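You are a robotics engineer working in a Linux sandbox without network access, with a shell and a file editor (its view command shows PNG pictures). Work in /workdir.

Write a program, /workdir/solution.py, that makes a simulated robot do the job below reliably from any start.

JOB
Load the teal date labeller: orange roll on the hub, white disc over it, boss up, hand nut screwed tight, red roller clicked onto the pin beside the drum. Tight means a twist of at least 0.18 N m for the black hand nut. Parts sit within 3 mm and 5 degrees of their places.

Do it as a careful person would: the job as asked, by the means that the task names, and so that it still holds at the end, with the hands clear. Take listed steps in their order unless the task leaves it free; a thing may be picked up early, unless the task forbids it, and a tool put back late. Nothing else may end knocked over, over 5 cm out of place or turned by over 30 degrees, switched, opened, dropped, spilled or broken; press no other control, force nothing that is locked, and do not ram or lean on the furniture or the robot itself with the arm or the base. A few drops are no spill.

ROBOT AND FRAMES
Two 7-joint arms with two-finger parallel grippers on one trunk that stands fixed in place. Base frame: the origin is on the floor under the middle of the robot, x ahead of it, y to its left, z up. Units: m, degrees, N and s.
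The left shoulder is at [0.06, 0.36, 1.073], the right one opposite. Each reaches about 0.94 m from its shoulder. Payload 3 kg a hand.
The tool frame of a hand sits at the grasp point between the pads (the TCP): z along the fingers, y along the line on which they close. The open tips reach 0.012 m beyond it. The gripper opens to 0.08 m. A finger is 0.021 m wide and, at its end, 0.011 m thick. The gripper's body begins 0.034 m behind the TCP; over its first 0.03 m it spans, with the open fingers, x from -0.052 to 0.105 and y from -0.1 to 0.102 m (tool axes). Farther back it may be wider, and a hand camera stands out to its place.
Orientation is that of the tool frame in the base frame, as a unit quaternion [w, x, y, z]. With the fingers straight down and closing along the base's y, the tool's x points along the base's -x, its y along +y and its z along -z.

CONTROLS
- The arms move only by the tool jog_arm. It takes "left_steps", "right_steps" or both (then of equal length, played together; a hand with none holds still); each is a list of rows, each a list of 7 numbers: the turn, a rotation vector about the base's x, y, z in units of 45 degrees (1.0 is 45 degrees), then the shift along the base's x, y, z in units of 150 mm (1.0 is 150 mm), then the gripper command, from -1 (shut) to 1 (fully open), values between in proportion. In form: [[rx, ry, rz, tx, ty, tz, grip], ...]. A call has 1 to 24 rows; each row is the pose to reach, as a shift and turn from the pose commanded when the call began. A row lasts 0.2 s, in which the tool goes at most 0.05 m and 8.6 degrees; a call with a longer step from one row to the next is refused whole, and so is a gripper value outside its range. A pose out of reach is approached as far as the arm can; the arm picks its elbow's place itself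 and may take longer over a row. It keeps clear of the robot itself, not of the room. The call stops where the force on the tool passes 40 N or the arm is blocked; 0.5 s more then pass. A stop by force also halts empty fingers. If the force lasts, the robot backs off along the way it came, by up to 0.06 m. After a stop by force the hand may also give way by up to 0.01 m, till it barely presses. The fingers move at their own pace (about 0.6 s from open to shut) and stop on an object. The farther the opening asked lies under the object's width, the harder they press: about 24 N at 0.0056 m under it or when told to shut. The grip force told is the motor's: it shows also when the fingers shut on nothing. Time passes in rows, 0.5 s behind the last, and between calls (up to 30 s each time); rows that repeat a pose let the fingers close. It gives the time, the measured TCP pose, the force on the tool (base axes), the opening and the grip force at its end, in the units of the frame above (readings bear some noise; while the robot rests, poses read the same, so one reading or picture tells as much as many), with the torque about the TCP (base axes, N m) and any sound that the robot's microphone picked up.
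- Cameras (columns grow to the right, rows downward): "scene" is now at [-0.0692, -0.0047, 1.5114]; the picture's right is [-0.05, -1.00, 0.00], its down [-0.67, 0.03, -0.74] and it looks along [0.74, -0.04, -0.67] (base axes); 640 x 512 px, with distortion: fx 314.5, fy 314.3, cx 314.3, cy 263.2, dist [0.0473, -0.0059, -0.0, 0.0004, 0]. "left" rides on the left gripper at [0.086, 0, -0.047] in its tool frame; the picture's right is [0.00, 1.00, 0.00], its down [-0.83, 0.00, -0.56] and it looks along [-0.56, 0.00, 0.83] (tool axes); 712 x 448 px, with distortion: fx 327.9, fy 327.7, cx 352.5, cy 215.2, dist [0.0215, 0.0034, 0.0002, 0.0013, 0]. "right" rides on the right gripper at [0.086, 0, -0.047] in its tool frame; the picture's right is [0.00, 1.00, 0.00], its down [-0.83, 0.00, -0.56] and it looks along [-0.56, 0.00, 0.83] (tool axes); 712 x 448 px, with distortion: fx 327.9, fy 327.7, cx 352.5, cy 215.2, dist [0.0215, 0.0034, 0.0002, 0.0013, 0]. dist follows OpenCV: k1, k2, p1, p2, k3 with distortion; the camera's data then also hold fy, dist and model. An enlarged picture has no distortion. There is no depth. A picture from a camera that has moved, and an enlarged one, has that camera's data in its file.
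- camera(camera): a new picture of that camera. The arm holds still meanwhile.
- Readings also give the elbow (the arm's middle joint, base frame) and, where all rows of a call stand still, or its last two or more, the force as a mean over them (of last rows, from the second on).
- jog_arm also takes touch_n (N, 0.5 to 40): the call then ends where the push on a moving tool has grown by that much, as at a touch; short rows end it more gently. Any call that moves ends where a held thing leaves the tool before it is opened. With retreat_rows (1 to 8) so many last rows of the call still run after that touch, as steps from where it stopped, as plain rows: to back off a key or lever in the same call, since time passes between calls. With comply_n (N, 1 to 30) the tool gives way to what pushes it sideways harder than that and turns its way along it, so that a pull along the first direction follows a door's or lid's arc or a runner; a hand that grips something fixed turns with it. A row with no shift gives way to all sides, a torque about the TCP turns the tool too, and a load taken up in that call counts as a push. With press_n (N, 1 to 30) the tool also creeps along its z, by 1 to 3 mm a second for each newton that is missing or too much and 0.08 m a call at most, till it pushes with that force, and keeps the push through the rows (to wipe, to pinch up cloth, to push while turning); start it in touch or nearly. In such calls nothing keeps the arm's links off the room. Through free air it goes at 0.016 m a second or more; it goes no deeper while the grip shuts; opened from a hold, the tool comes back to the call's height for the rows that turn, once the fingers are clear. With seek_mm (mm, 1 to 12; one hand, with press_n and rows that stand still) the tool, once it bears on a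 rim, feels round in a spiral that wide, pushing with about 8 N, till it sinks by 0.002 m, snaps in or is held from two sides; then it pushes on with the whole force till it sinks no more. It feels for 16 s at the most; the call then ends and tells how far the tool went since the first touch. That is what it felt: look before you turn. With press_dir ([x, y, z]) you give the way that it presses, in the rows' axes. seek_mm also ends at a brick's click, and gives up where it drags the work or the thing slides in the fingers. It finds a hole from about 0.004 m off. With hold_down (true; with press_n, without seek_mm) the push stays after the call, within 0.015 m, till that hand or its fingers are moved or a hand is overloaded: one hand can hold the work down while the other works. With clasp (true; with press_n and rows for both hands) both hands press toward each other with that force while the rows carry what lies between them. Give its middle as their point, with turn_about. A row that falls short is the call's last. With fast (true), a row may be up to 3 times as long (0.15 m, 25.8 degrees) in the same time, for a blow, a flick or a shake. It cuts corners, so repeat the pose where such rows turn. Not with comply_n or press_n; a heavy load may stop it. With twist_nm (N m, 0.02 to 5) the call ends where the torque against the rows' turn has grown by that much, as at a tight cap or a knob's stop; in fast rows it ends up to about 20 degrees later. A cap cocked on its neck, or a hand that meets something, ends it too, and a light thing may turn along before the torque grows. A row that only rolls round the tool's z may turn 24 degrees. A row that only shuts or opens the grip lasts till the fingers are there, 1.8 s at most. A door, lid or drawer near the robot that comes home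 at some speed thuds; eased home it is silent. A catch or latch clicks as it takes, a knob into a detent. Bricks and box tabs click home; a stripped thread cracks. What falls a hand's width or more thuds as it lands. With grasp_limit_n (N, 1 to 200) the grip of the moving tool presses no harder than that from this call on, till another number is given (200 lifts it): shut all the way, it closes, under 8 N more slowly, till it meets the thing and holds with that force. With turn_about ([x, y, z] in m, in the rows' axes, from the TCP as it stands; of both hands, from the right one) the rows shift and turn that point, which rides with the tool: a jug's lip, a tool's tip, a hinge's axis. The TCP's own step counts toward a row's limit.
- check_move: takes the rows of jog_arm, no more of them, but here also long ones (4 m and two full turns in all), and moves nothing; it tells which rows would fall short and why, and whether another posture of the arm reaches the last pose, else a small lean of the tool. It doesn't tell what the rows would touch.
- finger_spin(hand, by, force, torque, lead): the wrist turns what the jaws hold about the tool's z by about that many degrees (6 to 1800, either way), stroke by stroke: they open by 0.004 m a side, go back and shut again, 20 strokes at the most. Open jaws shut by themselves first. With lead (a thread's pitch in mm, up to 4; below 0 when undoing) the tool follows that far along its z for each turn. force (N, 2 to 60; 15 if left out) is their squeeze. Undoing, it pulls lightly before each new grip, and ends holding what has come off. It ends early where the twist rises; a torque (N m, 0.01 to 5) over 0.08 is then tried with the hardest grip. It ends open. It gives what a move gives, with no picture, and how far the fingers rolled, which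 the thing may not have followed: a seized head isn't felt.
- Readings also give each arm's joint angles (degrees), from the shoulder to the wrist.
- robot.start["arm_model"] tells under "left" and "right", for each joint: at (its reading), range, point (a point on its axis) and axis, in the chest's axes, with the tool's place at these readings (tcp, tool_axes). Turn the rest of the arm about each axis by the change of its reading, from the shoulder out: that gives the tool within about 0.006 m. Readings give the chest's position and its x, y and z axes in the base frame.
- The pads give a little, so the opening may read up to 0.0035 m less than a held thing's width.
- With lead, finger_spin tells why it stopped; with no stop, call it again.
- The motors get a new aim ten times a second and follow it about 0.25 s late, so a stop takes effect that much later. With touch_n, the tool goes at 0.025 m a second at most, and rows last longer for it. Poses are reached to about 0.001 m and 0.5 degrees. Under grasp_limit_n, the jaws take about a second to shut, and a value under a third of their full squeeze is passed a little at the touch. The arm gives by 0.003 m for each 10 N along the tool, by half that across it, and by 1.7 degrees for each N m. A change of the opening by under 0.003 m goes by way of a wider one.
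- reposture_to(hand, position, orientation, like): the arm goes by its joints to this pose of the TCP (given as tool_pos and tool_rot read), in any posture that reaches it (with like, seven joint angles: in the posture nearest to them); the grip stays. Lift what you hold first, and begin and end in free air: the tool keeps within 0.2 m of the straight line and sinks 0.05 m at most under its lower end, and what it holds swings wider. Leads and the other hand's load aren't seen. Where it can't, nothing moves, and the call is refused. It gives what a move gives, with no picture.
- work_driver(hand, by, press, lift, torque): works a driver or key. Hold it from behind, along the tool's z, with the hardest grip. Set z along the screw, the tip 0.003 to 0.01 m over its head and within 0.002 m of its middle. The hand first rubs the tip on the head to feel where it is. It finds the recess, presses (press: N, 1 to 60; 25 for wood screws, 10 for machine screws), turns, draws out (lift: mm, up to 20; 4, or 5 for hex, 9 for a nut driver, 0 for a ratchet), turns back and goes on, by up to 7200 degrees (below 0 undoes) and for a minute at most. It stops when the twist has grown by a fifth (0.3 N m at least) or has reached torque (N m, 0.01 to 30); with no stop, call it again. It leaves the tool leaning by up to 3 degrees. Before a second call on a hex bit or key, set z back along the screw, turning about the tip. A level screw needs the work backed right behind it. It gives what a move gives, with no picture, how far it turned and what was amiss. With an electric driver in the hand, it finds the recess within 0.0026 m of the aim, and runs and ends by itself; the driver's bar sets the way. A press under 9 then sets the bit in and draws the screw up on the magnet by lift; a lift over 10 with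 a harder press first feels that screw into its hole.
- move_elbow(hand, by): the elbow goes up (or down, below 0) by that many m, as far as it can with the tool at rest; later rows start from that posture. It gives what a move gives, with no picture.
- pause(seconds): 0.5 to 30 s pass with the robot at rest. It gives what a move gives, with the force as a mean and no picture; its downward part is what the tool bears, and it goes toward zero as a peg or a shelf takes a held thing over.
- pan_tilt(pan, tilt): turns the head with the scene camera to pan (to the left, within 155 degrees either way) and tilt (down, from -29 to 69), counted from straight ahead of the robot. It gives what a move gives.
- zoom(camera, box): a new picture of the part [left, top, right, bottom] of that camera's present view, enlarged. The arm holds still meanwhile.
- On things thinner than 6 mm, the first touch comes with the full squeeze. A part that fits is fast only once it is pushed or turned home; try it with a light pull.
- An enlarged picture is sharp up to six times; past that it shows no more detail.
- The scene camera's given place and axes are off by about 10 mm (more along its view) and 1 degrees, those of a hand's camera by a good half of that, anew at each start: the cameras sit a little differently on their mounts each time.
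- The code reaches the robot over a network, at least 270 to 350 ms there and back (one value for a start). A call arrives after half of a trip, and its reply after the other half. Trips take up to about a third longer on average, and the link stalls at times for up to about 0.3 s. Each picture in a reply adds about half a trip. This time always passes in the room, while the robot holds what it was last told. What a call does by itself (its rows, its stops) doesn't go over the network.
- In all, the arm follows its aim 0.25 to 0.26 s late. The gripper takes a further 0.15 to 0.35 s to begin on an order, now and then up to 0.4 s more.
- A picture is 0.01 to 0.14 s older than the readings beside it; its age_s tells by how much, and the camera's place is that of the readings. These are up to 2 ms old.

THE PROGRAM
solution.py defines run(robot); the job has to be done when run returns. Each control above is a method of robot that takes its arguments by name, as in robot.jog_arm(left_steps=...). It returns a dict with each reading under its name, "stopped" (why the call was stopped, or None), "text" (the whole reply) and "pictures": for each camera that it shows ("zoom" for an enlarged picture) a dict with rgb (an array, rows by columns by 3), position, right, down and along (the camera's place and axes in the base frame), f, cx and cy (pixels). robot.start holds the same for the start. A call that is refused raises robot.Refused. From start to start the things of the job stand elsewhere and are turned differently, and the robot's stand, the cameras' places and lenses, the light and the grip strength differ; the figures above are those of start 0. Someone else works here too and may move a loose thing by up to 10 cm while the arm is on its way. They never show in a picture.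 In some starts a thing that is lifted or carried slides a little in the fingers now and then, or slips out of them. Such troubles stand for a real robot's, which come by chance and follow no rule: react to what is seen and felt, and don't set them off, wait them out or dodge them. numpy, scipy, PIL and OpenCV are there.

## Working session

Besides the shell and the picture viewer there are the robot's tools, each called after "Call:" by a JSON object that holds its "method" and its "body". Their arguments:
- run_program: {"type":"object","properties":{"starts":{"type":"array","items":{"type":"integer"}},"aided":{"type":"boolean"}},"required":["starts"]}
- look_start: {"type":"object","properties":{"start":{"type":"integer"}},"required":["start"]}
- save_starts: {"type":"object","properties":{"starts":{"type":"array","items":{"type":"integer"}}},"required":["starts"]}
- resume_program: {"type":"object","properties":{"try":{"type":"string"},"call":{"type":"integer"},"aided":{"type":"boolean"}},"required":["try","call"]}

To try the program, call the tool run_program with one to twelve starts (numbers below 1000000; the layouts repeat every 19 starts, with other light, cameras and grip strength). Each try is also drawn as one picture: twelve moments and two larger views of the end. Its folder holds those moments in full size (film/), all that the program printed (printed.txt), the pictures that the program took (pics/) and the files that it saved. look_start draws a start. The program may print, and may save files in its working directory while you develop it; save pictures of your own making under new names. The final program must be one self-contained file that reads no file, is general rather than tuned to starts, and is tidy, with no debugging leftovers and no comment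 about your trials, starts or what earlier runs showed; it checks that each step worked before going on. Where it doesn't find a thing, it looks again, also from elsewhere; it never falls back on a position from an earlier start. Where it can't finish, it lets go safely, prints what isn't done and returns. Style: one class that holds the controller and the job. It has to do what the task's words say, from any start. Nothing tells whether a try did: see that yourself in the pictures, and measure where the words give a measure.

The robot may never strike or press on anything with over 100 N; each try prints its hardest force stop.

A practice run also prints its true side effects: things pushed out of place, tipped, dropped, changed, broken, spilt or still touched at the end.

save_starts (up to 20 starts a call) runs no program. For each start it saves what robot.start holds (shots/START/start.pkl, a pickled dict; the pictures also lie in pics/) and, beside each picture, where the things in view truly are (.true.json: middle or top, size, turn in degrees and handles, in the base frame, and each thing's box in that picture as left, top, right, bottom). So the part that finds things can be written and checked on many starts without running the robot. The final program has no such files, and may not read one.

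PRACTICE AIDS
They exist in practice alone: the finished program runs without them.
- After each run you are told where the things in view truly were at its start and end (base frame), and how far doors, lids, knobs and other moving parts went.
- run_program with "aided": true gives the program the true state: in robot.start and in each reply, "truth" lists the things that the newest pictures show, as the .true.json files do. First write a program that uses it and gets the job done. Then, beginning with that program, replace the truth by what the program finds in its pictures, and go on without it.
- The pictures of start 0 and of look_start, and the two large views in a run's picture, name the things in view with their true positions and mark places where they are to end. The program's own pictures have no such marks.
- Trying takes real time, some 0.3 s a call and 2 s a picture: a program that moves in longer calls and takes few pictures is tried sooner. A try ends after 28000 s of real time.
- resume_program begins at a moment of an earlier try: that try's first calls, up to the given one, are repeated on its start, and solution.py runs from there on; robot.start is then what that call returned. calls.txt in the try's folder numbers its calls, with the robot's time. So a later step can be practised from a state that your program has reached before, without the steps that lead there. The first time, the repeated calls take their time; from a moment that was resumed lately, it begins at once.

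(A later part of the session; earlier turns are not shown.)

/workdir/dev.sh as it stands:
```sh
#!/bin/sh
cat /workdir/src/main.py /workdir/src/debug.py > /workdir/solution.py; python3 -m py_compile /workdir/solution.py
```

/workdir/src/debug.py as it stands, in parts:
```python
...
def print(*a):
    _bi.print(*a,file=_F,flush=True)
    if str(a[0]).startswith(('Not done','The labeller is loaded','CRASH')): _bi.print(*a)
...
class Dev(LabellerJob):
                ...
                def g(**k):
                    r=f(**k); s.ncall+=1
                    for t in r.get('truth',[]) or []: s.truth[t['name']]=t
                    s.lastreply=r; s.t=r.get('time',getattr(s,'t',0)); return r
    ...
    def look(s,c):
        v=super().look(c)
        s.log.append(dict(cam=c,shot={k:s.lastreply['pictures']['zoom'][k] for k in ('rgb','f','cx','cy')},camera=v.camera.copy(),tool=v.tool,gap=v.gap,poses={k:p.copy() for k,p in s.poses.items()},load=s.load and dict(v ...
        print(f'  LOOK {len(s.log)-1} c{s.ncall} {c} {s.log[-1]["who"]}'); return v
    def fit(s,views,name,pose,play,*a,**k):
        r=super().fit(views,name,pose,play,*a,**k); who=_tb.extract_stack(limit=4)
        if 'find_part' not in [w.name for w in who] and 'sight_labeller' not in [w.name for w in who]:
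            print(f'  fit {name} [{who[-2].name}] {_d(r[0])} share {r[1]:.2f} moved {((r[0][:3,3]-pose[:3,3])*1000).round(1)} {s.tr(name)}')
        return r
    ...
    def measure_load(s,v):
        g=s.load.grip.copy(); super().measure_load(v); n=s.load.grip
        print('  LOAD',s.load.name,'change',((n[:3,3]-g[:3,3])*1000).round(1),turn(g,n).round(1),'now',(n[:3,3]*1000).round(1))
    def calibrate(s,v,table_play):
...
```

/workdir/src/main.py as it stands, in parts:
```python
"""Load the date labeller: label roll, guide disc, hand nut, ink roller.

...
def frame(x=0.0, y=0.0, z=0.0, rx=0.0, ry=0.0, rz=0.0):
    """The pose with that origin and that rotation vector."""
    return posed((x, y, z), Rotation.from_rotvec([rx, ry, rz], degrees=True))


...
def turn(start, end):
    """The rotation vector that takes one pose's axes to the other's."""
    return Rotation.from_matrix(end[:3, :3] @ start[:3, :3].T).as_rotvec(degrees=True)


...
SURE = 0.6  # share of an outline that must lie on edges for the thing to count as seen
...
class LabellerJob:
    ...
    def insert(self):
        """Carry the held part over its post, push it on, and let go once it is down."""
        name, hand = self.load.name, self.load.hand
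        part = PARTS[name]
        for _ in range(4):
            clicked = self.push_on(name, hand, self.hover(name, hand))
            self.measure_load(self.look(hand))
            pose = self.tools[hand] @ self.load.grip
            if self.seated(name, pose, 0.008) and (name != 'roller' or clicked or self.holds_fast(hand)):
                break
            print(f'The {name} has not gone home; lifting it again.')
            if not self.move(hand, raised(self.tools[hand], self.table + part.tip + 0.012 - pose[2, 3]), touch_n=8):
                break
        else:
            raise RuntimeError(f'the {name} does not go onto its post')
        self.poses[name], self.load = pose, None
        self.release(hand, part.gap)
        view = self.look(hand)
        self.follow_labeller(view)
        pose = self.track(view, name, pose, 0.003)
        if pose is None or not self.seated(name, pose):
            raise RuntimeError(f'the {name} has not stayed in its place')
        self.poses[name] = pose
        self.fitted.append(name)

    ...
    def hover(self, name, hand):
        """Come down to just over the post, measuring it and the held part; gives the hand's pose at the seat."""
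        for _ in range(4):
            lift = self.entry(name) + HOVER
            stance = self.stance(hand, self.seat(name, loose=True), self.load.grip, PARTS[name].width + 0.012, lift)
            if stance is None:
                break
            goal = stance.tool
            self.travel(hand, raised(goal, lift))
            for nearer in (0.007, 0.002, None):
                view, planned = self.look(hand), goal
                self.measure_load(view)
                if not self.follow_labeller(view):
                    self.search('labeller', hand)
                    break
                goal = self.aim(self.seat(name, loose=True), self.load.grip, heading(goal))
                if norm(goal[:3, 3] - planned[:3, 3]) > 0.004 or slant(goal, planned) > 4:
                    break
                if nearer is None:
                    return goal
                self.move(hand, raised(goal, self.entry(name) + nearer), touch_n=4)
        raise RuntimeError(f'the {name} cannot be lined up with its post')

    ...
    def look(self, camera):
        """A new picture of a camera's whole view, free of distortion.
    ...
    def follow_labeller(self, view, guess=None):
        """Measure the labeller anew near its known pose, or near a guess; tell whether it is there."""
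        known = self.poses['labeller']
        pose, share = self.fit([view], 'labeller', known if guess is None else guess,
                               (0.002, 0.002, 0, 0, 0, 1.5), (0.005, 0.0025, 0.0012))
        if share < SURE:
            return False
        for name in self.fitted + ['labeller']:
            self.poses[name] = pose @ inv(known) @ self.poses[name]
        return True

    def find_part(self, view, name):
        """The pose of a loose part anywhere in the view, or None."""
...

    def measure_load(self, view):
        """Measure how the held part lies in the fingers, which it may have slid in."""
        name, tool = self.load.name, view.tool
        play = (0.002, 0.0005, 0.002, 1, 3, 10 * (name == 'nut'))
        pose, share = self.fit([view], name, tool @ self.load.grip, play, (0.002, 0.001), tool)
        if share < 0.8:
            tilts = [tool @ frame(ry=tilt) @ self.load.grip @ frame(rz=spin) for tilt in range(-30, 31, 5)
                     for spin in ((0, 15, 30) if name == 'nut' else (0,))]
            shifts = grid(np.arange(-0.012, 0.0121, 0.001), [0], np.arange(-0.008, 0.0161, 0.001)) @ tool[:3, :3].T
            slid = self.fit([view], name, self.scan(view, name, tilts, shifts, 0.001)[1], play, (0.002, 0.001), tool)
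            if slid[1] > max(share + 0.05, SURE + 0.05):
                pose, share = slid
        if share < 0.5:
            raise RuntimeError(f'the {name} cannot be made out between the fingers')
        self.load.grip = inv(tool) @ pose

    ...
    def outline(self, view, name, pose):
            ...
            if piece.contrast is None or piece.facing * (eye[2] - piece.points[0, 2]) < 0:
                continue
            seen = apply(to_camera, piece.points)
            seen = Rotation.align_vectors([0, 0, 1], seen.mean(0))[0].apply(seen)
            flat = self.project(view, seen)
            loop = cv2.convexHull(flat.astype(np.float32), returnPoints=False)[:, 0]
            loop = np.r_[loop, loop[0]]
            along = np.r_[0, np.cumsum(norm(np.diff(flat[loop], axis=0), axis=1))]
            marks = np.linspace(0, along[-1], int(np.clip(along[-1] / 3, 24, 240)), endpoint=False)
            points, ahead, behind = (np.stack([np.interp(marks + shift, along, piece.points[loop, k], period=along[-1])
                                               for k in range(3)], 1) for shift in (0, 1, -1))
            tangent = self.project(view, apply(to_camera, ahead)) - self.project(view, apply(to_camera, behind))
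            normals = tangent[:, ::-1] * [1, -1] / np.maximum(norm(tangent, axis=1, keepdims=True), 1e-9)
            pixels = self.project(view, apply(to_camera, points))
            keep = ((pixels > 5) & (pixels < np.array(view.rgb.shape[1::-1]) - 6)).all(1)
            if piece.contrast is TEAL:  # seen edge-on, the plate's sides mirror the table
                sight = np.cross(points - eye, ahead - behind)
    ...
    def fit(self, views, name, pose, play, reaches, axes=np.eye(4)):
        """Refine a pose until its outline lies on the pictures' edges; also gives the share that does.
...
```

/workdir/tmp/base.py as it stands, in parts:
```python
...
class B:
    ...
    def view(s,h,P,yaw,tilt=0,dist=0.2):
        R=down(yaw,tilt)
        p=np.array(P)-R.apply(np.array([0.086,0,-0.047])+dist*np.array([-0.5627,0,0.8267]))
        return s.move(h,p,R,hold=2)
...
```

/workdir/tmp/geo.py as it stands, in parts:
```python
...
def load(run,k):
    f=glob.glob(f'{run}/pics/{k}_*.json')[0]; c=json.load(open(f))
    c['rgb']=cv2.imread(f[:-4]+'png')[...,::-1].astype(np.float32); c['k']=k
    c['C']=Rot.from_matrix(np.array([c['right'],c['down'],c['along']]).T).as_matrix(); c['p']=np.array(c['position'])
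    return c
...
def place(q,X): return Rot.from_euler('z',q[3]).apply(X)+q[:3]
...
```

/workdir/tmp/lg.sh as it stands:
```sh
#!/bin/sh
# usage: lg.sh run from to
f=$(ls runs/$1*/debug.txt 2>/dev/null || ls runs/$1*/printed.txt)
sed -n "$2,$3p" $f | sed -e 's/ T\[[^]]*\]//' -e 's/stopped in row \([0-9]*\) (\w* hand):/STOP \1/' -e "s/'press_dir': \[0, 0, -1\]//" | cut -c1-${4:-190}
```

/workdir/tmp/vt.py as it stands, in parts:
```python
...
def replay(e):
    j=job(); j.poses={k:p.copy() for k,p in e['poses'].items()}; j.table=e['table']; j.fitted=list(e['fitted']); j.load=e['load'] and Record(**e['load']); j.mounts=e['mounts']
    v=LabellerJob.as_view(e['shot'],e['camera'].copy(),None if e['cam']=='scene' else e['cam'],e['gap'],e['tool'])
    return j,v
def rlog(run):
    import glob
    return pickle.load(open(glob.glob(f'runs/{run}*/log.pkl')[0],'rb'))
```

View /workdir/tmp/m.png

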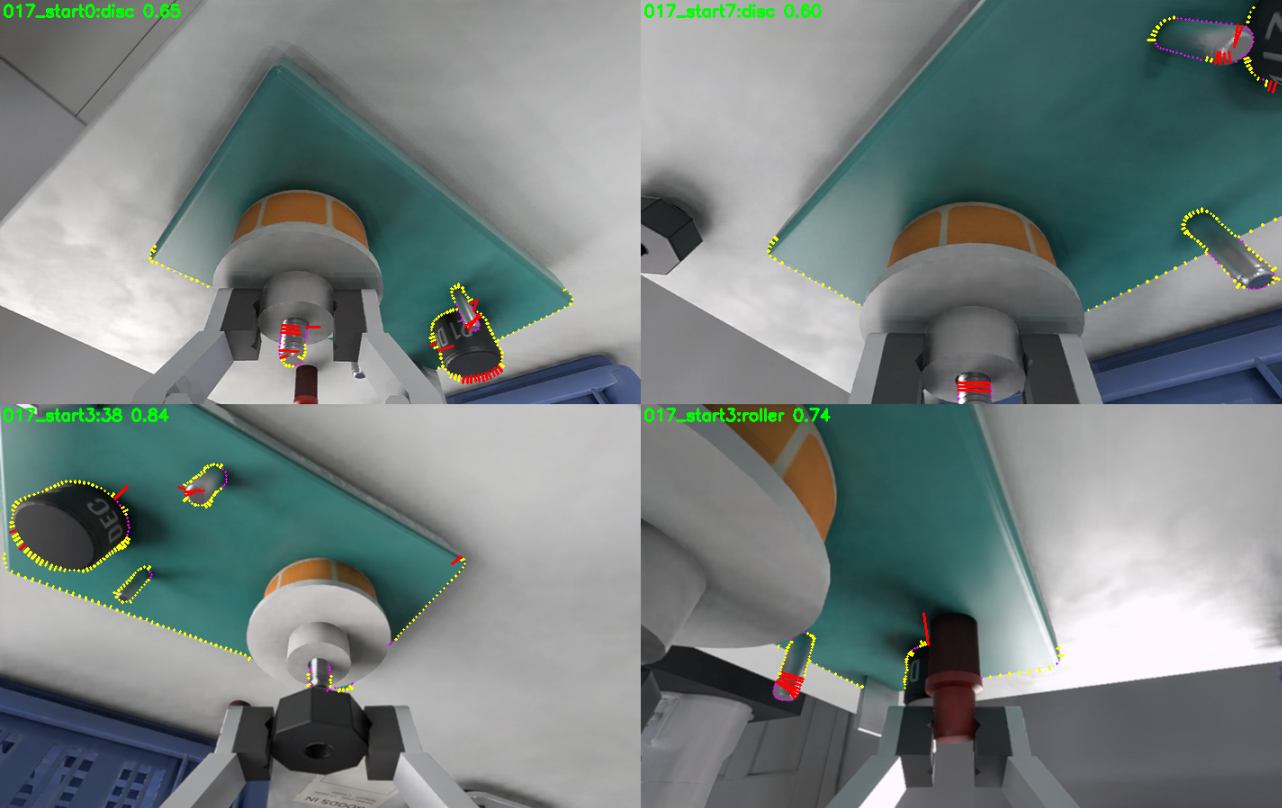

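```bash
cd /workdir && python3 - <<'E'
s=open('src/main.py').read()
def rep(a,b):
    global s
    assert s.count(a)==1,(s.count(a),a)
    s=s.replace(a,b)
rep("int(np.clip(along[-1] / 3, 24, 240))","int(np.clip(along[-1] / 3, 24, 800))")
rep('''        """Measure the labeller anew near its known pose, or near a guess; tell whether it is there."""
        known = self.poses['labeller']
        pose, share = self.fit([view], 'labeller', known if guess is None else guess,
                               (0.002, 0.002, 0, 0, 0, 1.5), (0.005, 0.0025, 0.0012))
        if share < SURE:
            return False
''','''        """Measure the labeller anew near its known pose, or near a guess; tell whether it is there.

        Its size in the picture also corrects the view's distance from it.
        """
        known, camera = self.poses['labeller'], view.camera
        pose, share = self.fit([view], 'labeller', known if guess is None else guess,
                               (0.002, 0.002, 0, 0, 0, 1.5, 0, 0, 0.0015), (0.005, 0.0025, 0.0012))
        if share < SURE:
            view.camera = camera
            return False
''')
open('src/main.py','w').write(s)
E
cat > tmp/shr.py <<'E'
import sys; sys.path.insert(0,'tmp')
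from vt import *
from multiprocessing import Pool
def one(run):
    log=rlog(run); good=[];bad=[]; R=np.random.RandomState(0)
    for i,e in enumerate(log):
        if e['who'] not in ('hover','insert','tighten'): continue
        j,v=replay(e); L=j.poses['labeller']; t=e['truth']['date labeller']['centre']
        if norm(L[:2,3]-t[:2])>0.006: continue
        if j.load:
            try: j.measure_load(v)
            except RuntimeError: pass
        c=v.camera; pl=(0.002,0.002,0,0,0,1.5,0,0,0.0015); rs=(0.005,0.0025,0.0012)
        good.append((round(float(j.fit([v],'labeller',L,pl,rs)[1]),2),i))
        for k in range(4):
            v.camera=c; d=R.uniform(0.012,0.1)*R.choice([-1,1]); G=L@(frame(d) if k==0 else frame(0,d) if k==1 else frame(rz=R.uniform(0,360))@frame(d))
            G[:3,:3]=L[:3,:3]
            try: p,s=j.fit([v],'labeller',G,pl,rs)
            except Exception as x: print('ERR',x); continue
            if norm(p[:3,3]-L[:3,3])>0.003: bad.append((round(float(s),2),i,round(d,3)))
    return run,sorted(good)[:6],sorted(bad)[-4:]
with Pool(2) as P:
    for r in P.map(one,sys.argv[1:]): print(*r)
E
python3 tmp/shr.py 017_start0 017_start3 017_start5 017_start7 017_start9 017_start6
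```

```text
017_start0 [(0.53, 17), (0.67, 18), (0.7, 27), (0.79, 14), (0.8, 24), (0.81, 15)] [(0.42, 33, np.float64(-0.063)), (0.42, 36, np.float64(-0.074)), (0.47, 32, np.float64(0.04)), (0.67, 34, np.float64(0.012))]
017_start3 [(0.74, 25), (0.76, 18), (0.78, 17), (0.8, 71), (0.82, 53), (0.82, 68)] [(0.3, 60, np.float64(0.059)), (0.31, 49, np.float64(0.073)), (0.31, 52, np.float64(-0.015)), (0.38, 63, np.float64(0.058))]
017_start5 [(0.68, 17), (0.74, 18), (0.75, 22), (0.77, 23), (0.78, 24), (0.8, 32)] [(0.24, 14, np.float64(0.06)), (0.24, 26, np.float64(0.098)), (0.25, 30, np.float64(0.04)), (0.31, 25, np.float64(-0.029))]
017_start7 [(0.72, 18), (0.72, 25), (0.79, 17), (0.82, 22), (0.83, 23), (0.84, 15)] [(0.3, 41, np.float64(0.083)), (0.31, 45, np.float64(-0.015)), (0.45, 35, np.float64(-0.076)), (0.45, 36, np.float64(-0.07))]
017_start9 [(0.73, 17), (0.75, 18), (0.81, 30), (0.81, 33), (0.82, 32), (0.83, 25)] [(0.44, 26, np.float64(-0.015)), (0.47, 43, np.float64(0.073)), (0.49, 16, np.float64(0.014)), (0.51, 23, np.float64(0.04))]
017_start6 [(0.76, 18), (0.77, 19), (0.86, 15), (0.88, 14), (0.9, 16), (0.9, 17)] [(0.13, 18, np.float64(-0.066)), (0.14, 17, np.float64(0.063)), (0.17, 16, np.float64(0.014)), (0.21, 14, np.float64(0.06))]
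```

```bash
cd /workdir && python3 - <<'E'
s=open('src/main.py').read()
def rep(a,b):
    global s
    assert s.count(a)==1,(s.count(a),a)
    s=s.replace(a,b)
rep('''                view, planned = self.look(hand), goal
                self.measure_load(view)
                if not self.follow_labeller(view):
''','''                planned = goal
                if not self.look_past_load():
''')
rep('''            self.measure_load(self.look(hand))
            pose = self.tools''','''            self.look_past_load()
            pose = self.tools''')
rep('''    def measure_load(self, view):
''','''    def look_past_load(self):
        """Measure the held part and the labeller in one picture; tell whether the labeller is in its place."""
        view = self.look(self.load.hand)
        self.measure_load(view)
        if not self.follow_labeller(view):
            return False
        self.measure_load(view)
        return True

    def measure_load(self, view):
''')
open('src/main.py','w').write(s)
d=open('src/debug.py').read()
d=d.replace("who=_tb.extract_stack()[-2].name))","who=[f.name for f in _tb.extract_stack() if f.name not in ('look','look_past_load')][-1]))")
d=d.replace("        print('  LOAD'","        if norm(n[:3,3]-g[:3,3])>0.0008 or norm(turn(g,n))>2: print('  LOAD'")
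d=d.replace("        if 'find_part' not in","        if not (who[-2].name=='measure_load' and r[1]>0.8 and norm(r[0][:3,3]-pose[:3,3])<0.0004) and 'find_part' not in")
open('src/debug.py','w').write(d)
E
./dev.sh; cat > tmp/sum.sh <<'E'
#!/bin/sh
for d in runs/$1_start*; do echo "== ${d#runs/}: $(grep -c 'snap' $d/debug.txt) snaps, $(grep -c seek_mm $d/debug.txt) seeks; $(tail -1 $d/debug.txt) tw $(grep TWISTS $d/debug.txt | tail -1 | cut -c9-90)"; grep -v -e '^ ' -e '^Done' -e '^real' -e 'is loaded' $d/debug.txt | sed 's/Trying to [^:]*: //' | cut -c1-130 | uniq -c; grep "LOAD" $d/debug.txt | awk -F'[][]' '{split($2,a," "); if (a[1]^2+a[2]^2+a[3]^2>9) print}' | cut -c1-100;  done
E
```

```text
(no output)
```

Call:
{"method": "run_program", "body": {"starts": [12,13,15,16,17,18,20,21,23,27,29,30], "aided": true}}

```text
start 12: the program ran to its end; ended at 454 s after 243 calls; force stops 0; side effects: none; picture: runs/018_start12/film.png
truly, at the start (base frame, m): date labeller middle [0.716, 0.036, 0.887], turned -108.0 degrees; orange label roll middle [0.635, 0.344, 0.861], turned 152.0 degrees; white guide disc middle [0.724, 0.224, 0.858], turned -70.0 degrees; black hand nut middle [0.662, -0.113, 0.858], turned 58.0 degrees; red ink roller middle [0.719, -0.101, 0.87], turned -116.0 degrees; bench scale tare button middle [0.839, 0.375, 0.869], slid to -0.0 (shut 0.0, open 0.002); scale power switch middle [0.839, 0.488, 0.872], turned to -9.0 degrees (shut -9.0, open 9.0); goods-in card middle [0.905, 0.245, 0.85], turned -87.0 degrees; bench scale middle [0.925, 0.43, 0.859], turned -90.0 degrees
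truly, at the end (base frame, m): date labeller middle [0.713, 0.04, 0.887], turned -106.0 degrees; orange label roll middle [0.726, 0.083, 0.885], turned 133.0 degrees; white guide disc middle [0.726, 0.083, 0.904], turned -68.0 degrees; black hand nut middle [0.726, 0.084, 0.921], turned -30.0 degrees; red ink roller middle [0.725, 0.0, 0.894], turned -130.0 degrees
truly, parts that move: bench scale tare button slides from 0 (shut) to 2 (open) mm: -0 at the start, -0 to -0 on the way, -0 at the end; scale power switch turns from -9 (shut) to 9 (open) degrees: -9 at the start, -9 to -9 on the way, -9 at the end; ink pad lid turns from 0 (shut) to 175 (open) degrees: -0 at the start, -0 to -0 on the way, -0 at the end
The labeller is loaded.

start 13: the program ran to its end; ended at 493 s after 260 calls; force stops 0; side effects: none; picture: runs/018_start13/film.png
truly, at the start (base frame, m): date labeller middle [0.637, -0.047, 0.887], turned -85.0 degrees; orange label roll middle [0.609, 0.122, 0.861], turned 124.0 degrees; white guide disc middle [0.701, 0.179, 0.858], turned 165.0 degrees; black hand nut middle [0.672, -0.209, 0.858], turned 75.0 degrees; red ink roller middle [0.786, -0.202, 0.87], turned 148.0 degrees; bench scale tare button middle [0.789, 0.275, 0.869], slid to -0.0 (shut 0.0, open 0.002); goods-in card middle [0.855, 0.145, 0.85], turned -87.0 degrees; scale power switch middle [0.789, 0.388, 0.872], turned to -9.0 degrees (shut -9.0, open 9.0); bench scale middle [0.875, 0.33, 0.859], turned -90.0 degrees; ink pad lid middle [1.013, 0.145, 0.866], turned to -0.0 degrees (shut 0.0, open 175.0)
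truly, at the end (base frame, m): date labeller middle [0.728, -0.02, 0.887], turned -84.0 degrees; orange label roll middle [0.723, 0.025, 0.885], turned 121.0 degrees; white guide disc middle [0.723, 0.024, 0.904], turned 154.0 degrees; black hand nut middle [0.656, -0.132, 0.858], turned -17.0 degrees; red ink roller middle [0.786, -0.202, 0.87], turned 148.0 degrees
truly, parts that move: bench scale tare button slides from 0 (shut) to 2 (open) mm: -0 at the start, -0 to -0 on the way, -0 at the end; scale power switch turns from -9 (shut) to 9 (open) degrees: -9 at the start, -9 to -9 on the way, -9 at the end; ink pad lid turns from 0 (shut) to 175 (open) degrees: -0 at the start, -0 to -0 on the way, -0 at the end; print key slides from 0 (shut) to 3 (open) mm: -0 at the start, -0 to -0 on the way, -0 at the end; printer power switch turns from -9 (shut) to 9 (open) degrees: -9 at the start, -9 to -9 on the way, -9 at the end; printer lid latch slides from 0 (shut) to 7 (open) mm: -0 at the start, -0 to -0 on the way, -0 at the end
Not done: put the nut on the stud; screw the nut tight; click the roller onto its pin

start 15: the program ran to its end; ended at 467 s after 272 calls; force stops 0; side effects: none; picture: runs/018_start15/film.png
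truly, at the start (base frame, m): date labeller middle [0.606, -0.152, 0.887], turned -100.0 degrees; orange label roll middle [0.526, 0.072, 0.861], turned 53.0 degrees; white guide disc middle [0.619, 0.062, 0.858], turned 99.0 degrees; black hand nut middle [0.471, -0.146, 0.858], turned 124.0 degrees; red ink roller middle [0.72, -0.25, 0.87], turned 73.0 degrees; bench scale tare button middle [0.739, 0.175, 0.869], slid to -0.0 (shut 0.0, open 0.002); scale power switch middle [0.739, 0.288, 0.872], turned to -9.0 degrees (shut -9.0, open 9.0); goods-in card middle [0.805, 0.045, 0.85], turned -87.0 degrees; bench scale middle [0.825, 0.23, 0.859], turned -90.0 degrees
truly, at the end (base frame, m): date labeller middle [0.606, -0.152, 0.887], turned -100.0 degrees; orange label roll middle [0.614, -0.108, 0.885], turned 41.0 degrees; white guide disc middle [0.613, -0.108, 0.904], turned 86.0 degrees; black hand nut middle [0.613, -0.108, 0.921], turned 108.0 degrees; red ink roller middle [0.621, -0.191, 0.894], turned 110.0 degrees
truly, parts that move: bench scale tare button slides from 0 (shut) to 2 (open) mm: -0 at the start, -0 to -0 on the way, -0 at the end; scale power switch turns from -9 (shut) to 9 (open) degrees: -9 at the start, -9 to -9 on the way, -9 at the end; ink pad lid turns from 0 (shut) to 175 (open) degrees: -0 at the start, -0 to -0 on the way, -0 at the end; print key slides from 0 (shut) to 3 (open) mm: -0 at the start, -0 to -0 on the way, -0 at the end
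The labeller is loaded.

start 16: the program ran to its end; ended at 440 s after 249 calls; force stops 0; side effects: none; picture: runs/018_start16/film.png
truly, at the start (base frame, m): date labeller middle [0.68, 0.016, 0.887], turned -92.0 degrees; orange label roll middle [0.658, 0.271, 0.861], turned 70.0 degrees; white guide disc middle [0.717, 0.172, 0.858], turned 144.0 degrees; black hand nut middle [0.576, -0.032, 0.858], turned 173.0 degrees; red ink roller middle [0.78, -0.04, 0.87], turned 55.0 degrees; bench scale tare button middle [0.839, 0.325, 0.869], slid to -0.0 (shut 0.0, open 0.002); scale power switch middle [0.839, 0.438, 0.872], turned to -9.0 degrees (shut -9.0, open 9.0); goods-in card middle [0.905, 0.195, 0.85], turned -87.0 degrees; bench scale middle [0.925, 0.38, 0.859], turned -90.0 degrees
truly, at the end (base frame, m): date labeller middle [0.675, -0.039, 0.887], turned -92.0 degrees; orange label roll middle [0.677, 0.006, 0.885], turned 48.0 degrees; white guide disc middle [0.677, 0.007, 0.904], turned 130.0 degrees; black hand nut middle [0.677, 0.006, 0.921], turned 145.0 degrees; red ink roller middle [0.696, -0.075, 0.894], turned 85.0 degrees
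truly, parts that move: bench scale tare button slides from 0 (shut) to 2 (open) mm: -0 at the start, -0 to -0 on the way, -0 at the end; scale power switch turns from -9 (shut) to 9 (open) degrees: -9 at the start, -9 to -9 on the way, -9 at the end; ink pad lid turns from 0 (shut) to 175 (open) degrees: -0 at the start, -0 to -0 on the way, -0 at the end
The labeller is loaded.

start 17: the program ran to its end; ended at 458 s after 264 calls; force stops 0; side effects: none; picture: runs/018_start17/film.png
truly, at the start (base frame, m): date labeller middle [0.672, 0.041, 0.887], turned 92.0 degrees; orange label roll middle [0.671, 0.261, 0.861], turned -149.0 degrees; white guide disc middle [0.811, 0.043, 0.858], turned 121.0 degrees; black hand nut middle [0.635, -0.13, 0.858], turned -58.0 degrees; red ink roller middle [0.71, -0.144, 0.87], turned -135.0 degrees; bench scale tare button middle [0.839, 0.325, 0.869], slid to -0.0 (shut 0.0, open 0.002)
truly, at the end (base frame, m): date labeller middle [0.672, 0.04, 0.887], turned 92.0 degrees; orange label roll middle [0.674, -0.006, 0.885], turned -171.0 degrees; white guide disc middle [0.674, -0.005, 0.904], turned 74.0 degrees; black hand nut middle [0.674, -0.005, 0.921], turned -123.0 degrees; red ink roller middle [0.649, 0.075, 0.894], turned -97.0 degrees
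truly, parts that move: bench scale tare button slides from 0 (shut) to 2 (open) mm: -0 at the start, -0 to -0 on the way, -0 at the end; scale power switch turns from -9 (shut) to 9 (open) degrees: -9 at the start, -9 to -9 on the way, -9 at the end; ink pad lid turns from 0 (shut) to 175 (open) degrees: -0 at the start, -0 to -0 on the way, -0 at the end; print key slides from 0 (shut) to 3 (open) mm: -0 at the start, -0 to -0 on the way, -0 at the end
The labeller is loaded.

start 18: the program ran to its end; ended at 429 s after 247 calls; force stops 0; side effects: none; picture: runs/018_start18/film.png
truly, at the start (base frame, m): date labeller middle [0.739, -0.025, 0.887], turned 28.0 degrees; orange label roll middle [0.666, 0.205, 0.861], turned 53.0 degrees; white guide disc middle [0.834, 0.175, 0.858], turned -177.0 degrees; black hand nut middle [0.791, -0.186, 0.858], turned 161.0 degrees; red ink roller middle [0.856, -0.185, 0.87], turned 128.0 degrees; bench scale tare button middle [0.889, 0.275, 0.869], slid to -0.0 (shut 0.0, open 0.002); scale power switch middle [0.889, 0.388, 0.872], turned to -9.0 degrees (shut -9.0, open 9.0)
truly, at the end (base frame, m): date labeller middle [0.739, -0.025, 0.887], turned 28.0 degrees; orange label roll middle [0.699, -0.046, 0.885], turned 35.0 degrees; white guide disc middle [0.699, -0.047, 0.904], turned 164.0 degrees; black hand nut middle [0.699, -0.046, 0.921], turned 156.0 degrees; red ink roller middle [0.76, 0.012, 0.894], turned 104.0 degrees
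truly, parts that move: bench scale tare button slides from 0 (shut) to 2 (open) mm: -0 at the start, -0 to -0 on the way, -0 at the end; scale power switch turns from -9 (shut) to 9 (open) degrees: -9 at the start, -9 to -9 on the way, -9 at the end; ink pad lid turns from 0 (shut) to 175 (open) degrees: -0 at the start, -0 to -0 on the way, -0 at the end; print key slides from 0 (shut) to 3 (open) mm: -0 at the start, -0 to -0 on the way, -0 at the end; printer lid latch slides from 0 (shut) to 7 (open) mm: -0 at the start, -0 to -0 on the way, -0 at the end; printer power switch turns from -9 (shut) to 9 (open) degrees: -9 at the start, -9 to -9 on the way, -9 at the end
The labeller is loaded.

start 20: the program ran to its end; ended at 452 s after 247 calls; force stops 0; side effects: none; picture: runs/018_start20/film.png
truly, at the start (base frame, m): date labeller middle [0.605, -0.1, 0.887], turned -93.0 degrees; orange label roll middle [0.532, 0.089, 0.861], turned 68.0 degrees; white guide disc middle [0.662, 0.08, 0.858], turned -30.0 degrees; black hand nut middle [0.543, -0.262, 0.858], turned -119.0 degrees; red ink roller middle [0.74, -0.176, 0.87], turned -135.0 degrees; bench scale tare button middle [0.739, 0.175, 0.869], slid to -0.0 (shut 0.0, open 0.002); scale power switch middle [0.739, 0.288, 0.872], turned to -9.0 degrees (shut -9.0, open 9.0); bench scale middle [0.825, 0.23, 0.859], turned -90.0 degrees; goods-in card middle [0.805, 0.045, 0.85], turned -87.0 degrees
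truly, at the end (base frame, m): date labeller middle [0.514, -0.057, 0.887], turned -87.0 degrees; orange label roll middle [0.511, -0.012, 0.885], turned 98.0 degrees; white guide disc middle [0.511, -0.013, 0.904], turned -45.0 degrees; black hand nut middle [0.511, -0.012, 0.921], turned -103.0 degrees; red ink roller middle [0.538, -0.092, 0.894], turned 110.0 degrees
truly, parts that move: bench scale tare button slides from 0 (shut) to 2 (open) mm: -0 at the start, -0 to -0 on the way, -0 at the end; scale power switch turns from -9 (shut) to 9 (open) degrees: -9 at the start, -9 to -9 on the way, -9 at the end; ink pad lid turns from 0 (shut) to 175 (open) degrees: -0 at the start, -0 to -0 on the way, -0 at the end; print key slides from 0 (shut) to 3 (open) mm: -0 at the start, -0 to -0 on the way, -0 at the end; printer lid latch slides from 0 (shut) to 7 (open) mm: -0 at the start, -0 to -0 on the way, -0 at the end; printer power switch turns from -9 (shut) to 9 (open) degrees: -9 at the start, -9 to -9 on the way, -9 at the end
The labeller is loaded.

start 21: the program ran to its end; ended at 445 s after 246 calls; force stops 0; side effects: none; picture: runs/018_start21/film.png
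truly, at the start (base frame, m): date labeller middle [0.623, 0.033, 0.887], turned -101.0 degrees; orange label roll middle [0.583, 0.244, 0.861], turned -98.0 degrees; white guide disc middle [0.712, 0.24, 0.858], turned 68.0 degrees; black hand nut middle [0.606, -0.128, 0.858], turned 84.0 degrees; red ink roller middle [0.717, -0.117, 0.87], turned 125.0 degrees; bench scale tare button middle [0.789, 0.325, 0.869], slid to -0.0 (shut 0.0, open 0.002)
truly, at the end (base frame, m): date labeller middle [0.622, 0.034, 0.887], turned -101.0 degrees; orange label roll middle [0.63, 0.078, 0.885], turned -111.0 degrees; white guide disc middle [0.631, 0.078, 0.904], turned 52.0 degrees; black hand nut middle [0.631, 0.078, 0.921], turned 30.0 degrees; red ink roller middle [0.637, -0.006, 0.894], turned 146.0 degrees
truly, parts that move: bench scale tare button slides from 0 (shut) to 2 (open) mm: -0 at the start, -0 to -0 on the way, -0 at the end; scale power switch turns from -9 (shut) to 9 (open) degrees: -9 at the start, -9 to -9 on the way, -9 at the end; ink pad lid turns from 0 (shut) to 175 (open) degrees: -0 at the start, -0 to -0 on the way, -0 at the end; print key slides from 0 (shut) to 3 (open) mm: -0 at the start, -0 to -0 on the way, -0 at the end; printer lid latch slides from 0 (shut) to 7 (open) mm: -0 at the start, -0 to -0 on the way, -0 at the end; printer power switch turns from -9 (shut) to 9 (open) degrees: -9 at the start, -9 to -9 on the way, -9 at the end
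The labeller is loaded.

start 23: the program ran to its end; ended at 496 s after 276 calls; force stops 0; side effects: none; picture: runs/018_start23/film.png
truly, at the start (base frame, m): date labeller middle [0.635, -0.027, 0.887], turned -89.0 degrees; orange label roll middle [0.547, 0.123, 0.861], turned 72.0 degrees; white guide disc middle [0.649, 0.178, 0.858], turned -104.0 degrees; black hand nut middle [0.54, -0.078, 0.858], turned 167.0 degrees; red ink roller middle [0.615, -0.166, 0.87], turned -17.0 degrees; bench scale tare button middle [0.789, 0.275, 0.869], slid to -0.0 (shut 0.0, open 0.002); scale power switch middle [0.789, 0.388, 0.872], turned to -9.0 degrees (shut -9.0, open 9.0)
truly, at the end (base frame, m): date labeller middle [0.633, -0.027, 0.887], turned -89.0 degrees; orange label roll middle [0.632, 0.018, 0.885], turned 70.0 degrees; white guide disc middle [0.632, 0.018, 0.904], turned -117.0 degrees; black hand nut middle [0.633, 0.018, 0.921], turned -180.0 degrees; red ink roller middle [0.656, -0.062, 0.894], turned -30.0 degrees
truly, parts that move: bench scale tare button slides from 0 (shut) to 2 (open) mm: -0 at the start, -0 to -0 on the way, -0 at the end; scale power switch turns from -9 (shut) to 9 (open) degrees: -9 at the start, -9 to -9 on the way, -9 at the end; ink pad lid turns from 0 (shut) to 175 (open) degrees: -0 at the start, -0 to -0 on the way, -0 at the end
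The labeller is loaded.

start 27: the program ran to its end; ended at 470 s after 262 calls; force stops 0; side effects: none; picture: runs/018_start27/film.png
truly, at the start (base frame, m): date labeller middle [0.669, -0.026, 0.887], turned -96.0 degrees; orange label roll middle [0.686, 0.144, 0.861], turned -50.0 degrees; white guide disc middle [0.788, 0.051, 0.858], turned -85.0 degrees; black hand nut middle [0.645, -0.169, 0.858], turned 6.0 degrees; red ink roller middle [0.779, -0.047, 0.87], turned -13.0 degrees; bench scale tare button middle [0.839, 0.325, 0.869], slid to -0.0 (shut 0.0, open 0.002); scale power switch middle [0.839, 0.438, 0.872], turned to -9.0 degrees (shut -9.0, open 9.0); goods-in card middle [0.905, 0.195, 0.85], turned -87.0 degrees
truly, at the end (base frame, m): date labeller middle [0.612, -0.01, 0.887], turned -96.0 degrees; orange label roll middle [0.616, 0.035, 0.885], turned -36.0 degrees; white guide disc middle [0.616, 0.035, 0.904], turned -92.0 degrees; black hand nut middle [0.617, 0.035, 0.921], turned -60.0 degrees; red ink roller middle [0.63, -0.048, 0.894], turned 12.0 degrees
truly, parts that move: bench scale tare button slides from 0 (shut) to 2 (open) mm: -0 at the start, -0 to -0 on the way, -0 at the end; scale power switch turns from -9 (shut) to 9 (open) degrees: -9 at the start, -9 to -9 on the way, -9 at the end; ink pad lid turns from 0 (shut) to 175 (open) degrees: -0 at the start, -0 to -0 on the way, -0 at the end
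The labeller is loaded.

start 29: the program ran to its end; ended at 158 s after 77 calls; force stops 0; side effects: none; picture: runs/018_start29/film.png
truly, at the start (base frame, m): date labeller middle [0.551, -0.069, 0.887], turned -87.0 degrees; orange label roll middle [0.528, 0.103, 0.861], turned -37.0 degrees; white guide disc middle [0.672, -0.036, 0.858], turned 80.0 degrees; black hand nut middle [0.445, -0.057, 0.858], turned 146.0 degrees; red ink roller middle [0.638, -0.257, 0.87], turned 176.0 degrees; bench scale tare button middle [0.689, 0.225, 0.869], slid to -0.0 (shut 0.0, open 0.002); goods-in card middle [0.755, 0.095, 0.85], turned -87.0 degrees; scale power switch middle [0.689, 0.338, 0.872], turned to -9.0 degrees (shut -9.0, open 9.0); bench scale middle [0.775, 0.28, 0.859], turned -90.0 degrees
truly, at the end (base frame, m): date labeller middle [0.551, -0.069, 0.887], turned -87.0 degrees; orange label roll middle [0.549, -0.025, 0.885], turned -47.0 degrees; white guide disc middle [0.672, -0.036, 0.858], turned 80.0 degrees; black hand nut middle [0.445, -0.057, 0.858], turned 146.0 degrees; red ink roller middle [0.638, -0.257, 0.87], turned 176.0 degrees; scale power switch middle [0.689, 0.338, 0.872], turned to -9.0 degrees (shut -9.0, open 9.0)
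truly, parts that move: bench scale tare button slides from 0 (shut) to 2 (open) mm: -0 at the start, -0 to -0 on the way, -0 at the end; scale power switch turns from -9 (shut) to 9 (open) degrees: -9 at the start, -9 to -9 on the way, -9 at the end; ink pad lid turns from 0 (shut) to 175 (open) degrees: -0 at the start, -0 to -0 on the way, -0 at the end
Not done: put the disc over the roll; put the nut on the stud; screw the nut tight; click the roller onto its pin

start 30: the program ran to its end; ended at 426 s after 231 calls; force stops 0; side effects: none; picture: runs/018_start30/film.png
truly, at the start (base frame, m): date labeller middle [0.731, 0.002, 0.887], turned -147.0 degrees; orange label roll middle [0.659, 0.188, 0.861], turned 155.0 degrees; white guide disc middle [0.77, 0.218, 0.858], turned -100.0 degrees; black hand nut middle [0.658, -0.134, 0.858], turned -67.0 degrees; red ink roller middle [0.81, -0.129, 0.87], turned -148.0 degrees
truly, at the end (base frame, m): date labeller middle [0.731, 0.006, 0.887], turned -145.0 degrees; orange label roll middle [0.768, 0.032, 0.885], turned 148.0 degrees; white guide disc middle [0.768, 0.031, 0.904], turned -112.0 degrees; black hand nut middle [0.768, 0.032, 0.921], turned -152.0 degrees; red ink roller middle [0.714, -0.032, 0.894], turned -169.0 degrees
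truly, parts that move: bench scale tare button slides from 0 (shut) to 2 (open) mm: -0 at the start, -0 to -0 on the way, -0 at the end; ink pad lid turns from 0 (shut) to 175 (open) degrees: -0 at the start, -0 to -0 on the way, -0 at the end; scale power switch turns from -9 (shut) to 9 (open) degrees: -9 at the start, -9 to -9 on the way, -9 at the end
The labeller is loaded.
```

```bash
cd /workdir; tmp/sum.sh 018
```

```text
== 018_start12: 1 snaps, 2 seeks; real 711 cpu 20 calls 243 sim 453.7 tw  [0.37, 0.3, 0.45]
== 018_start13: 0 snaps, 0 seeks; real 623 cpu 53 calls 260 sim 492.5 tw 
      1 the nut slipped out of the fingers.
      1 the nut is no longer where it was.
      8 the nut is not to be seen.
      1 Not done: put the nut on the stud; screw the nut tight; click the roller onto its pin
== 018_start15: 1 snaps, 0 seeks; real 683 cpu 23 calls 272 sim 467.3 tw  [0.28, 0.29, 0.38]
      1 the roll slipped out of the fingers.
      1 the hand was stopped on its way.
== 018_start16: 1 snaps, 0 seeks; real 649 cpu 20 calls 249 sim 439.5 tw  [0.32, 0.21, 0.34]
== 018_start17: 1 snaps, 0 seeks; real 662 cpu 21 calls 264 sim 457.6 tw  [0.37, 0.42]
      1 the nut is no longer where it was.
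== 018_start18: 1 snaps, 1 seeks; real 629 cpu 17 calls 247 sim 429.3 tw  [0.12, 0.09, 0.02, 0.21, 0.28, 0.37]
== 018_start20: 1 snaps, 1 seeks; real 644 cpu 23 calls 247 sim 452.2 tw  [0.26, 0.22, 0.3]
      2 no hand can get at the roller.
== 018_start21: 1 snaps, 0 seeks; real 659 cpu 19 calls 246 sim 444.7 tw  [0.23, 0.23, 0.26, 0.52]
== 018_start23: 1 snaps, 0 seeks; real 742 cpu 28 calls 276 sim 495.8 tw  [0.27, 0.47, 0.47]
      1 the nut is no longer where it was.
      1 the nut slipped out of the fingers.
  LOAD roll change [-0.8 -0.7  6.6] [ 0.7  0.7 -0. ] now [-0.9 -0.7 26.1]
== 018_start27: 1 snaps, 0 seeks; real 666 cpu 21 calls 262 sim 469.7 tw  [0.28, 0.28, 0.28]
== 018_start29: 0 snaps, 0 seeks; real 213 cpu 30 calls 77 sim 157.8 tw 
     10 no hand can get at the disc.
      1 Not done: put the disc over the roll; put the nut on the stud; screw the nut tight; click the roller onto its pin
== 018_start30: 1 snaps, 1 seeks; real 660 cpu 18 calls 231 sim 426.2 tw  [0.25, 0.18, 0.33]
```

```bash
cd /workdir && g(){ n=$(grep -n "$2" runs/$1/debug.txt | head -1 | cut -d: -f1); tmp/lg.sh $1 $((n-$3)) $((n+$4)) 185; echo; }; g 018_start13 "slipped" 6 22; g 018_start15 "stopped on its way" 7 3; g 018_start20 "no hand can" 4 12;  g 018_start29 "no hand can" 5 0; grep "crate" runs/018_start29/debug.txt | cut -c1-150
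```

```text
  LOOK 29 c108 right pick
  fit nut [place_part] [ 671.  -209.4  849.3] yaw 29.8 slant 0.0 share 0.96 moved [0.1 0.  0. ] truth [0.672, -0.209, 0.858] yaw 75.0 tilt 0 [0.85, 0.867]
   c109 t187.4 r n2  at [ 670.9 -209.7  863.9] yaw 24 err [-0.1  0.3  0. ] 0.4 F[0.8, 0.4, 0.2] gap 0.0307 38.2  
   c110 t189.3 r n5  at [ 672.2 -209.4  914.5] yaw 24 err [ 1.2 -0.   0.2] 0.4 F[0.4, -0.9, 0.2] gap 0.0307 37.7  
   c111 t190.7 r n2  at [ 670.9 -209.3  953.4] yaw 24 err [-1.3  0.1  1.1] 0.3 F[0.3, -0.5, -0.4] gap 0.0307 37.8  
   c112 t192.9 r n12  at [696.8 -94.6 951.9] yaw 27 err [ -25.8 -118.7   -0.4] 3.4 F[0.2, 1.9, -1.0] gap 0.0 29.5 STOP 8 the held thing left the tool; the comma 
Trying to put the nut on the stud: the nut slipped out of the fingers.
   c113 t194.8 r n2  at [696.8 -95.9 952.2] yaw 27 err [ 0.  -1.3  0.3] 0.1 F[0.7, -1.2, 0.0] gap 0.0801 0.0  
   c114 t196.3 r n3  at [ 697.2  -96.  1072. ] yaw 27 err [ 0.4 -0.1  2.3] 0.3 F[0.5, 0.4, -0.4] gap 0.0801 0.2  
   c115 t197.5 r n2  at [ 620.9  -74.  1069.2] yaw 27 err [ 0.   0.9 -0.5] 0.4 F[-0.6, 0.2, -0.9] gap 0.0801 0.1  
  LOOK 30 c116 right look_from_above
  fit labeller [follow_labeller] [727.3 -20.6 849.7] yaw -83.5 slant 0.0 share 0.96 moved [-0.6 -0.1  0. ] truth [0.728, -0.02, 0.887] yaw -84.0 tilt 0 [0.85, 0.924]
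  find nut None truth [0.656, -0.132, 0.858] yaw -17.0 tilt 180 [0.85, 0.867]
  find roller [ 786.4 -202.8  849.6] yaw -0.0 slant 0.0 truth [0.786, -0.202, 0.87] yaw 148.0 tilt 0 [0.85, 0.89]
   c117 t200.7 r n6  at [ 681.  -130.5 1068. ] yaw 67 err [ 0.1  0.4 -1.7] 0.3 F[0.1, 0.7, 0.8] gap 0.0801 0.0  
  LOOK 31 c118 right look_from_above
  fit labeller [follow_labeller] [726.9 -20.4 849.7] yaw -83.6 slant 0.0 share 0.97 moved [-0.4  0.2  0. ] truth [0.728, -0.02, 0.887] yaw -84.0 tilt 0 [0.85, 0.924]
  find nut [ 655.5 -133.5  849.7] yaw 30.6 slant 0.0 truth [0.656, -0.132, 0.858] yaw -17.0 tilt 180 [0.85, 0.867]
  find roller [ 785.6 -202.9  849.6] yaw -0.0 slant 0.0 truth [0.786, -0.202, 0.87] yaw 148.0 tilt 0 [0.85, 0.89]
  PLAN nut right lean 7 right 1.9s
   c119 t205.4 r n2  at [ 681.  -130.7 1068.1] yaw 67 err [ 0.7  0.1 -0.3] 0.1 F[-0.5, 0.2, -0.3] gap 0.0519 0.1  
   c120 t207.9 r n8  at [ 654.  -133.7 1068.4] yaw 20 err [-1.5 -0.2  0.3] 0.6 F[-0.1, -0.5, 0.2] gap 0.0519 0.1  
   c121 t209.6 r n4  at [ 657.5 -133.2  916.2] yaw 21 err [2.  0.3 0.4] 0.2 F[-0.4, -0.2, 0.5] gap 0.0519 0.0  
  LOOK 32 c122 right pick
  fit nut [place_part] [ 652.7 -134.6  849.3] yaw 30.3 slant 0.0 share 0.31 moved [ 1.2 -0.2 -0.4] truth [0.656, -0.132, 0.858] yaw -17.0 tilt 180 [0.85, 0.867]
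   c123 t211.9 r n4  at [ 655.3 -133.9  966.2] yaw 21 err [-2.1 -0.8  0.4] 0.5 F[0.1, 0.7, 0.3] gap 0.0519 0.1  
Trying to put the nut on the stud: the nut is no longer where it was.
   c124 t213.6 r n2  at [ 655.6 -133.9  966.3] yaw 21 err [0.3 0.  0.1] 0.0 F[-0.2, -0.7, 0.8] gap 0.0801 0.0  
   c125 t215.1 r n3  at [ 657.1 -134.2 1067. ] yaw 21 err [ 1.5 -0.3 -2.7] 0.1 F[0.8, -0.8, -0.7] gap 0.0801 0.0  

   c53 t95.7 l n1  at [525.9  70.5 869. ] yaw -31 err [-0.5 -0.5 -1.2] 0.7 F[-0.7, 0.0, -0.5] gap 0.0798 0.1  
   c54 t96.8 l n1  at [525.9  70.2 870.3] yaw -31 err [-0.5 -0.8  0.1] 0.1 F[0.6, 0.4, 0.2] gap 0.0798 0.0  
   c55 t98.9 l n2  at [525.9  70.3 870.1] yaw -31 err [ 0.   0.1 -0.2] 0.0 F[-0.1, 1.2, 0.2] gap 0.055 23.1  
   c56 t100.7 l n5  at [527.6  71.3 920.4] yaw -31 err [1.2 0.3 0.2] 0.1 F[0.3, 0.0, -0.3] gap 0.055 22.8  
   c57 t102.4 l n3  at [527.1  69.9 977.2] yaw -31 err [-0.5 -1.4  1.7] 0.0 F[0.1, -0.3, 0.6] gap 0.045 0.1  {'heard': 'thud'}
Trying to put the roll on the hub: the roll slipped out of the fingers.
   c58 t103.5 l n3  at [528.1  70.4 977.5] yaw -31 err [  1.    0.5 -93. ] 0.0 F[-0.4, 0.0, 0.9] gap 0.0 17.7 STOP 1 the held thing left the tool; the comman 
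Trying to put the roll on the hub: the hand was stopped on its way.
   c59 t105.0 l n3  at [ 527.2   68.8 1069.3] yaw -31 err [-0.9 -1.6 -1.2] 0.1 F[0.4, -0.2, -0.3] gap 0.0 17.8  
   c60 t107.9 l n10  at [ 395.3  400.3 1197.8] yaw -0 err [-4.7  0.3 -2.2] 0.4 F[-1.0, 0.7, -0.8] gap 0.0 18.1  
   c61 t108.9 l n1  at [ 401.5  399.6 1201.4] yaw 0 err [ 1.5 -0.4  1.4] 0.3 F[-0.5, 0.0, -0.7] gap 0.0 18.0  

   c215 t397.8 r n11  at [ 519.8 -162.1 1071.9] yaw 23 err [1.9 0.3 1.8] 0.3 F[0.4, 0.4, -0.3] gap 0.0798 0.1  
  LOOK 37 c216 right look_from_above
  fit labeller [follow_labeller] [513.8 -55.9 850.1] yaw -86.4 slant 0.0 share 0.95 moved [-0.2  0.   0. ] truth [0.514, -0.057, 0.887] yaw -87.0 tilt 0 [0.85, 0.924]
  find roller [ 742.1 -174.4  850.1] yaw -0.0 slant 0.0 truth [0.74, -0.176, 0.87] yaw -135.0 tilt 0 [0.85, 0.89]
Trying to click the roller onto its pin: no hand can get at the roller.
  LOOK 38 c217 right look_from_above
  fit labeller [follow_labeller] [513.8 -55.8 850.1] yaw -86.4 slant 0.0 share 0.95 moved [-0.   0.1  0. ] truth [0.514, -0.057, 0.887] yaw -87.0 tilt 0 [0.85, 0.924]
  find roller [ 742.1 -174.4  850.1] yaw -0.0 slant 0.0 truth [0.74, -0.176, 0.87] yaw -135.0 tilt 0 [0.85, 0.89]
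Trying to click the roller onto its pin: no hand can get at the roller.
  LOOK 39 c218 right look_from_above
  fit labeller [follow_labeller] [513.8 -55.9 850.1] yaw -86.4 slant 0.0 share 0.96 moved [-0. -0.  0.] truth [0.514, -0.057, 0.887] yaw -87.0 tilt 0 [0.85, 0.924]
  find roller [ 742.  -174.4  850.1] yaw -0.0 slant 0.0 truth [0.74, -0.176, 0.87] yaw -135.0 tilt 0 [0.85, 0.89]
  PLAN roller left lean 28 left 0.6s
   c219 t404.7 r n7  at [ 402.2 -370.4 1200.7] yaw 0 err [ 2.2 -0.4  0.7] 0.3 F[-0.2, 0.3, -0.3] gap 0.0798 0.0  
   c220 t406.0 l n2  at [ 401.6  397.6 1200.1] yaw -0 err [0.1 0.1 0. ] 0.0 F[-0.9, -0.6, -0.9] gap 0.0366 0.1  
   c221 t411.2 l n17  at [ 724.1 -162.4 1070.1] yaw 2 err [-2.2 -0.3  0. ] 0.2 F[0.8, 0.8, -0.7] gap 0.0366 0.1  
   c222 t413.7 l n4  at [ 743.5 -174.7  943.5] yaw 2 err [ 1.5 -0.3  0.9] 0.4 F[-0.4, 0.4, -0.3] gap 0.0366 0.1  

  LOOK 19 c67 right look_from_above
  fit labeller [follow_labeller] [550.5 -69.1 850.6] yaw -86.9 slant 0.0 share 0.90 moved [0.3 0.2 0. ] truth [0.551, -0.069, 0.887] yaw -87.0 tilt 0 [0.85, 0.924]
  find disc [671.6 -36.4 850.5] yaw -0.0 slant 0.0 truth [0.672, -0.036, 0.858] yaw 80.0 tilt 0 [0.85, 0.866]
  find nut [444.5 -56.8 850.6] yaw 11.3 slant 0.0 truth [0.445, -0.057, 0.858] yaw 146.0 tilt 0 [0.85, 0.867]
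  find roller [ 637.5 -257.3  850.5] yaw -0.0 slant 0.0 truth [0.638, -0.257, 0.87] yaw 176.0 tilt 0 [0.85, 0.89]
Trying to put the disc over the roll: no hand can get at the disc.

  fit crate walls [map_crate] [ 920.8 -142.7  850.3] yaw 0.3 slant 0.0 share 0.61 moved [14.8  0.4  0. ] 
  fit crate walls [map_crate] [ 871.2 -185.7  850.3] yaw 90.3 slant 0.0 share 0.50 moved [-34.8 -42.6   0. ] 
```

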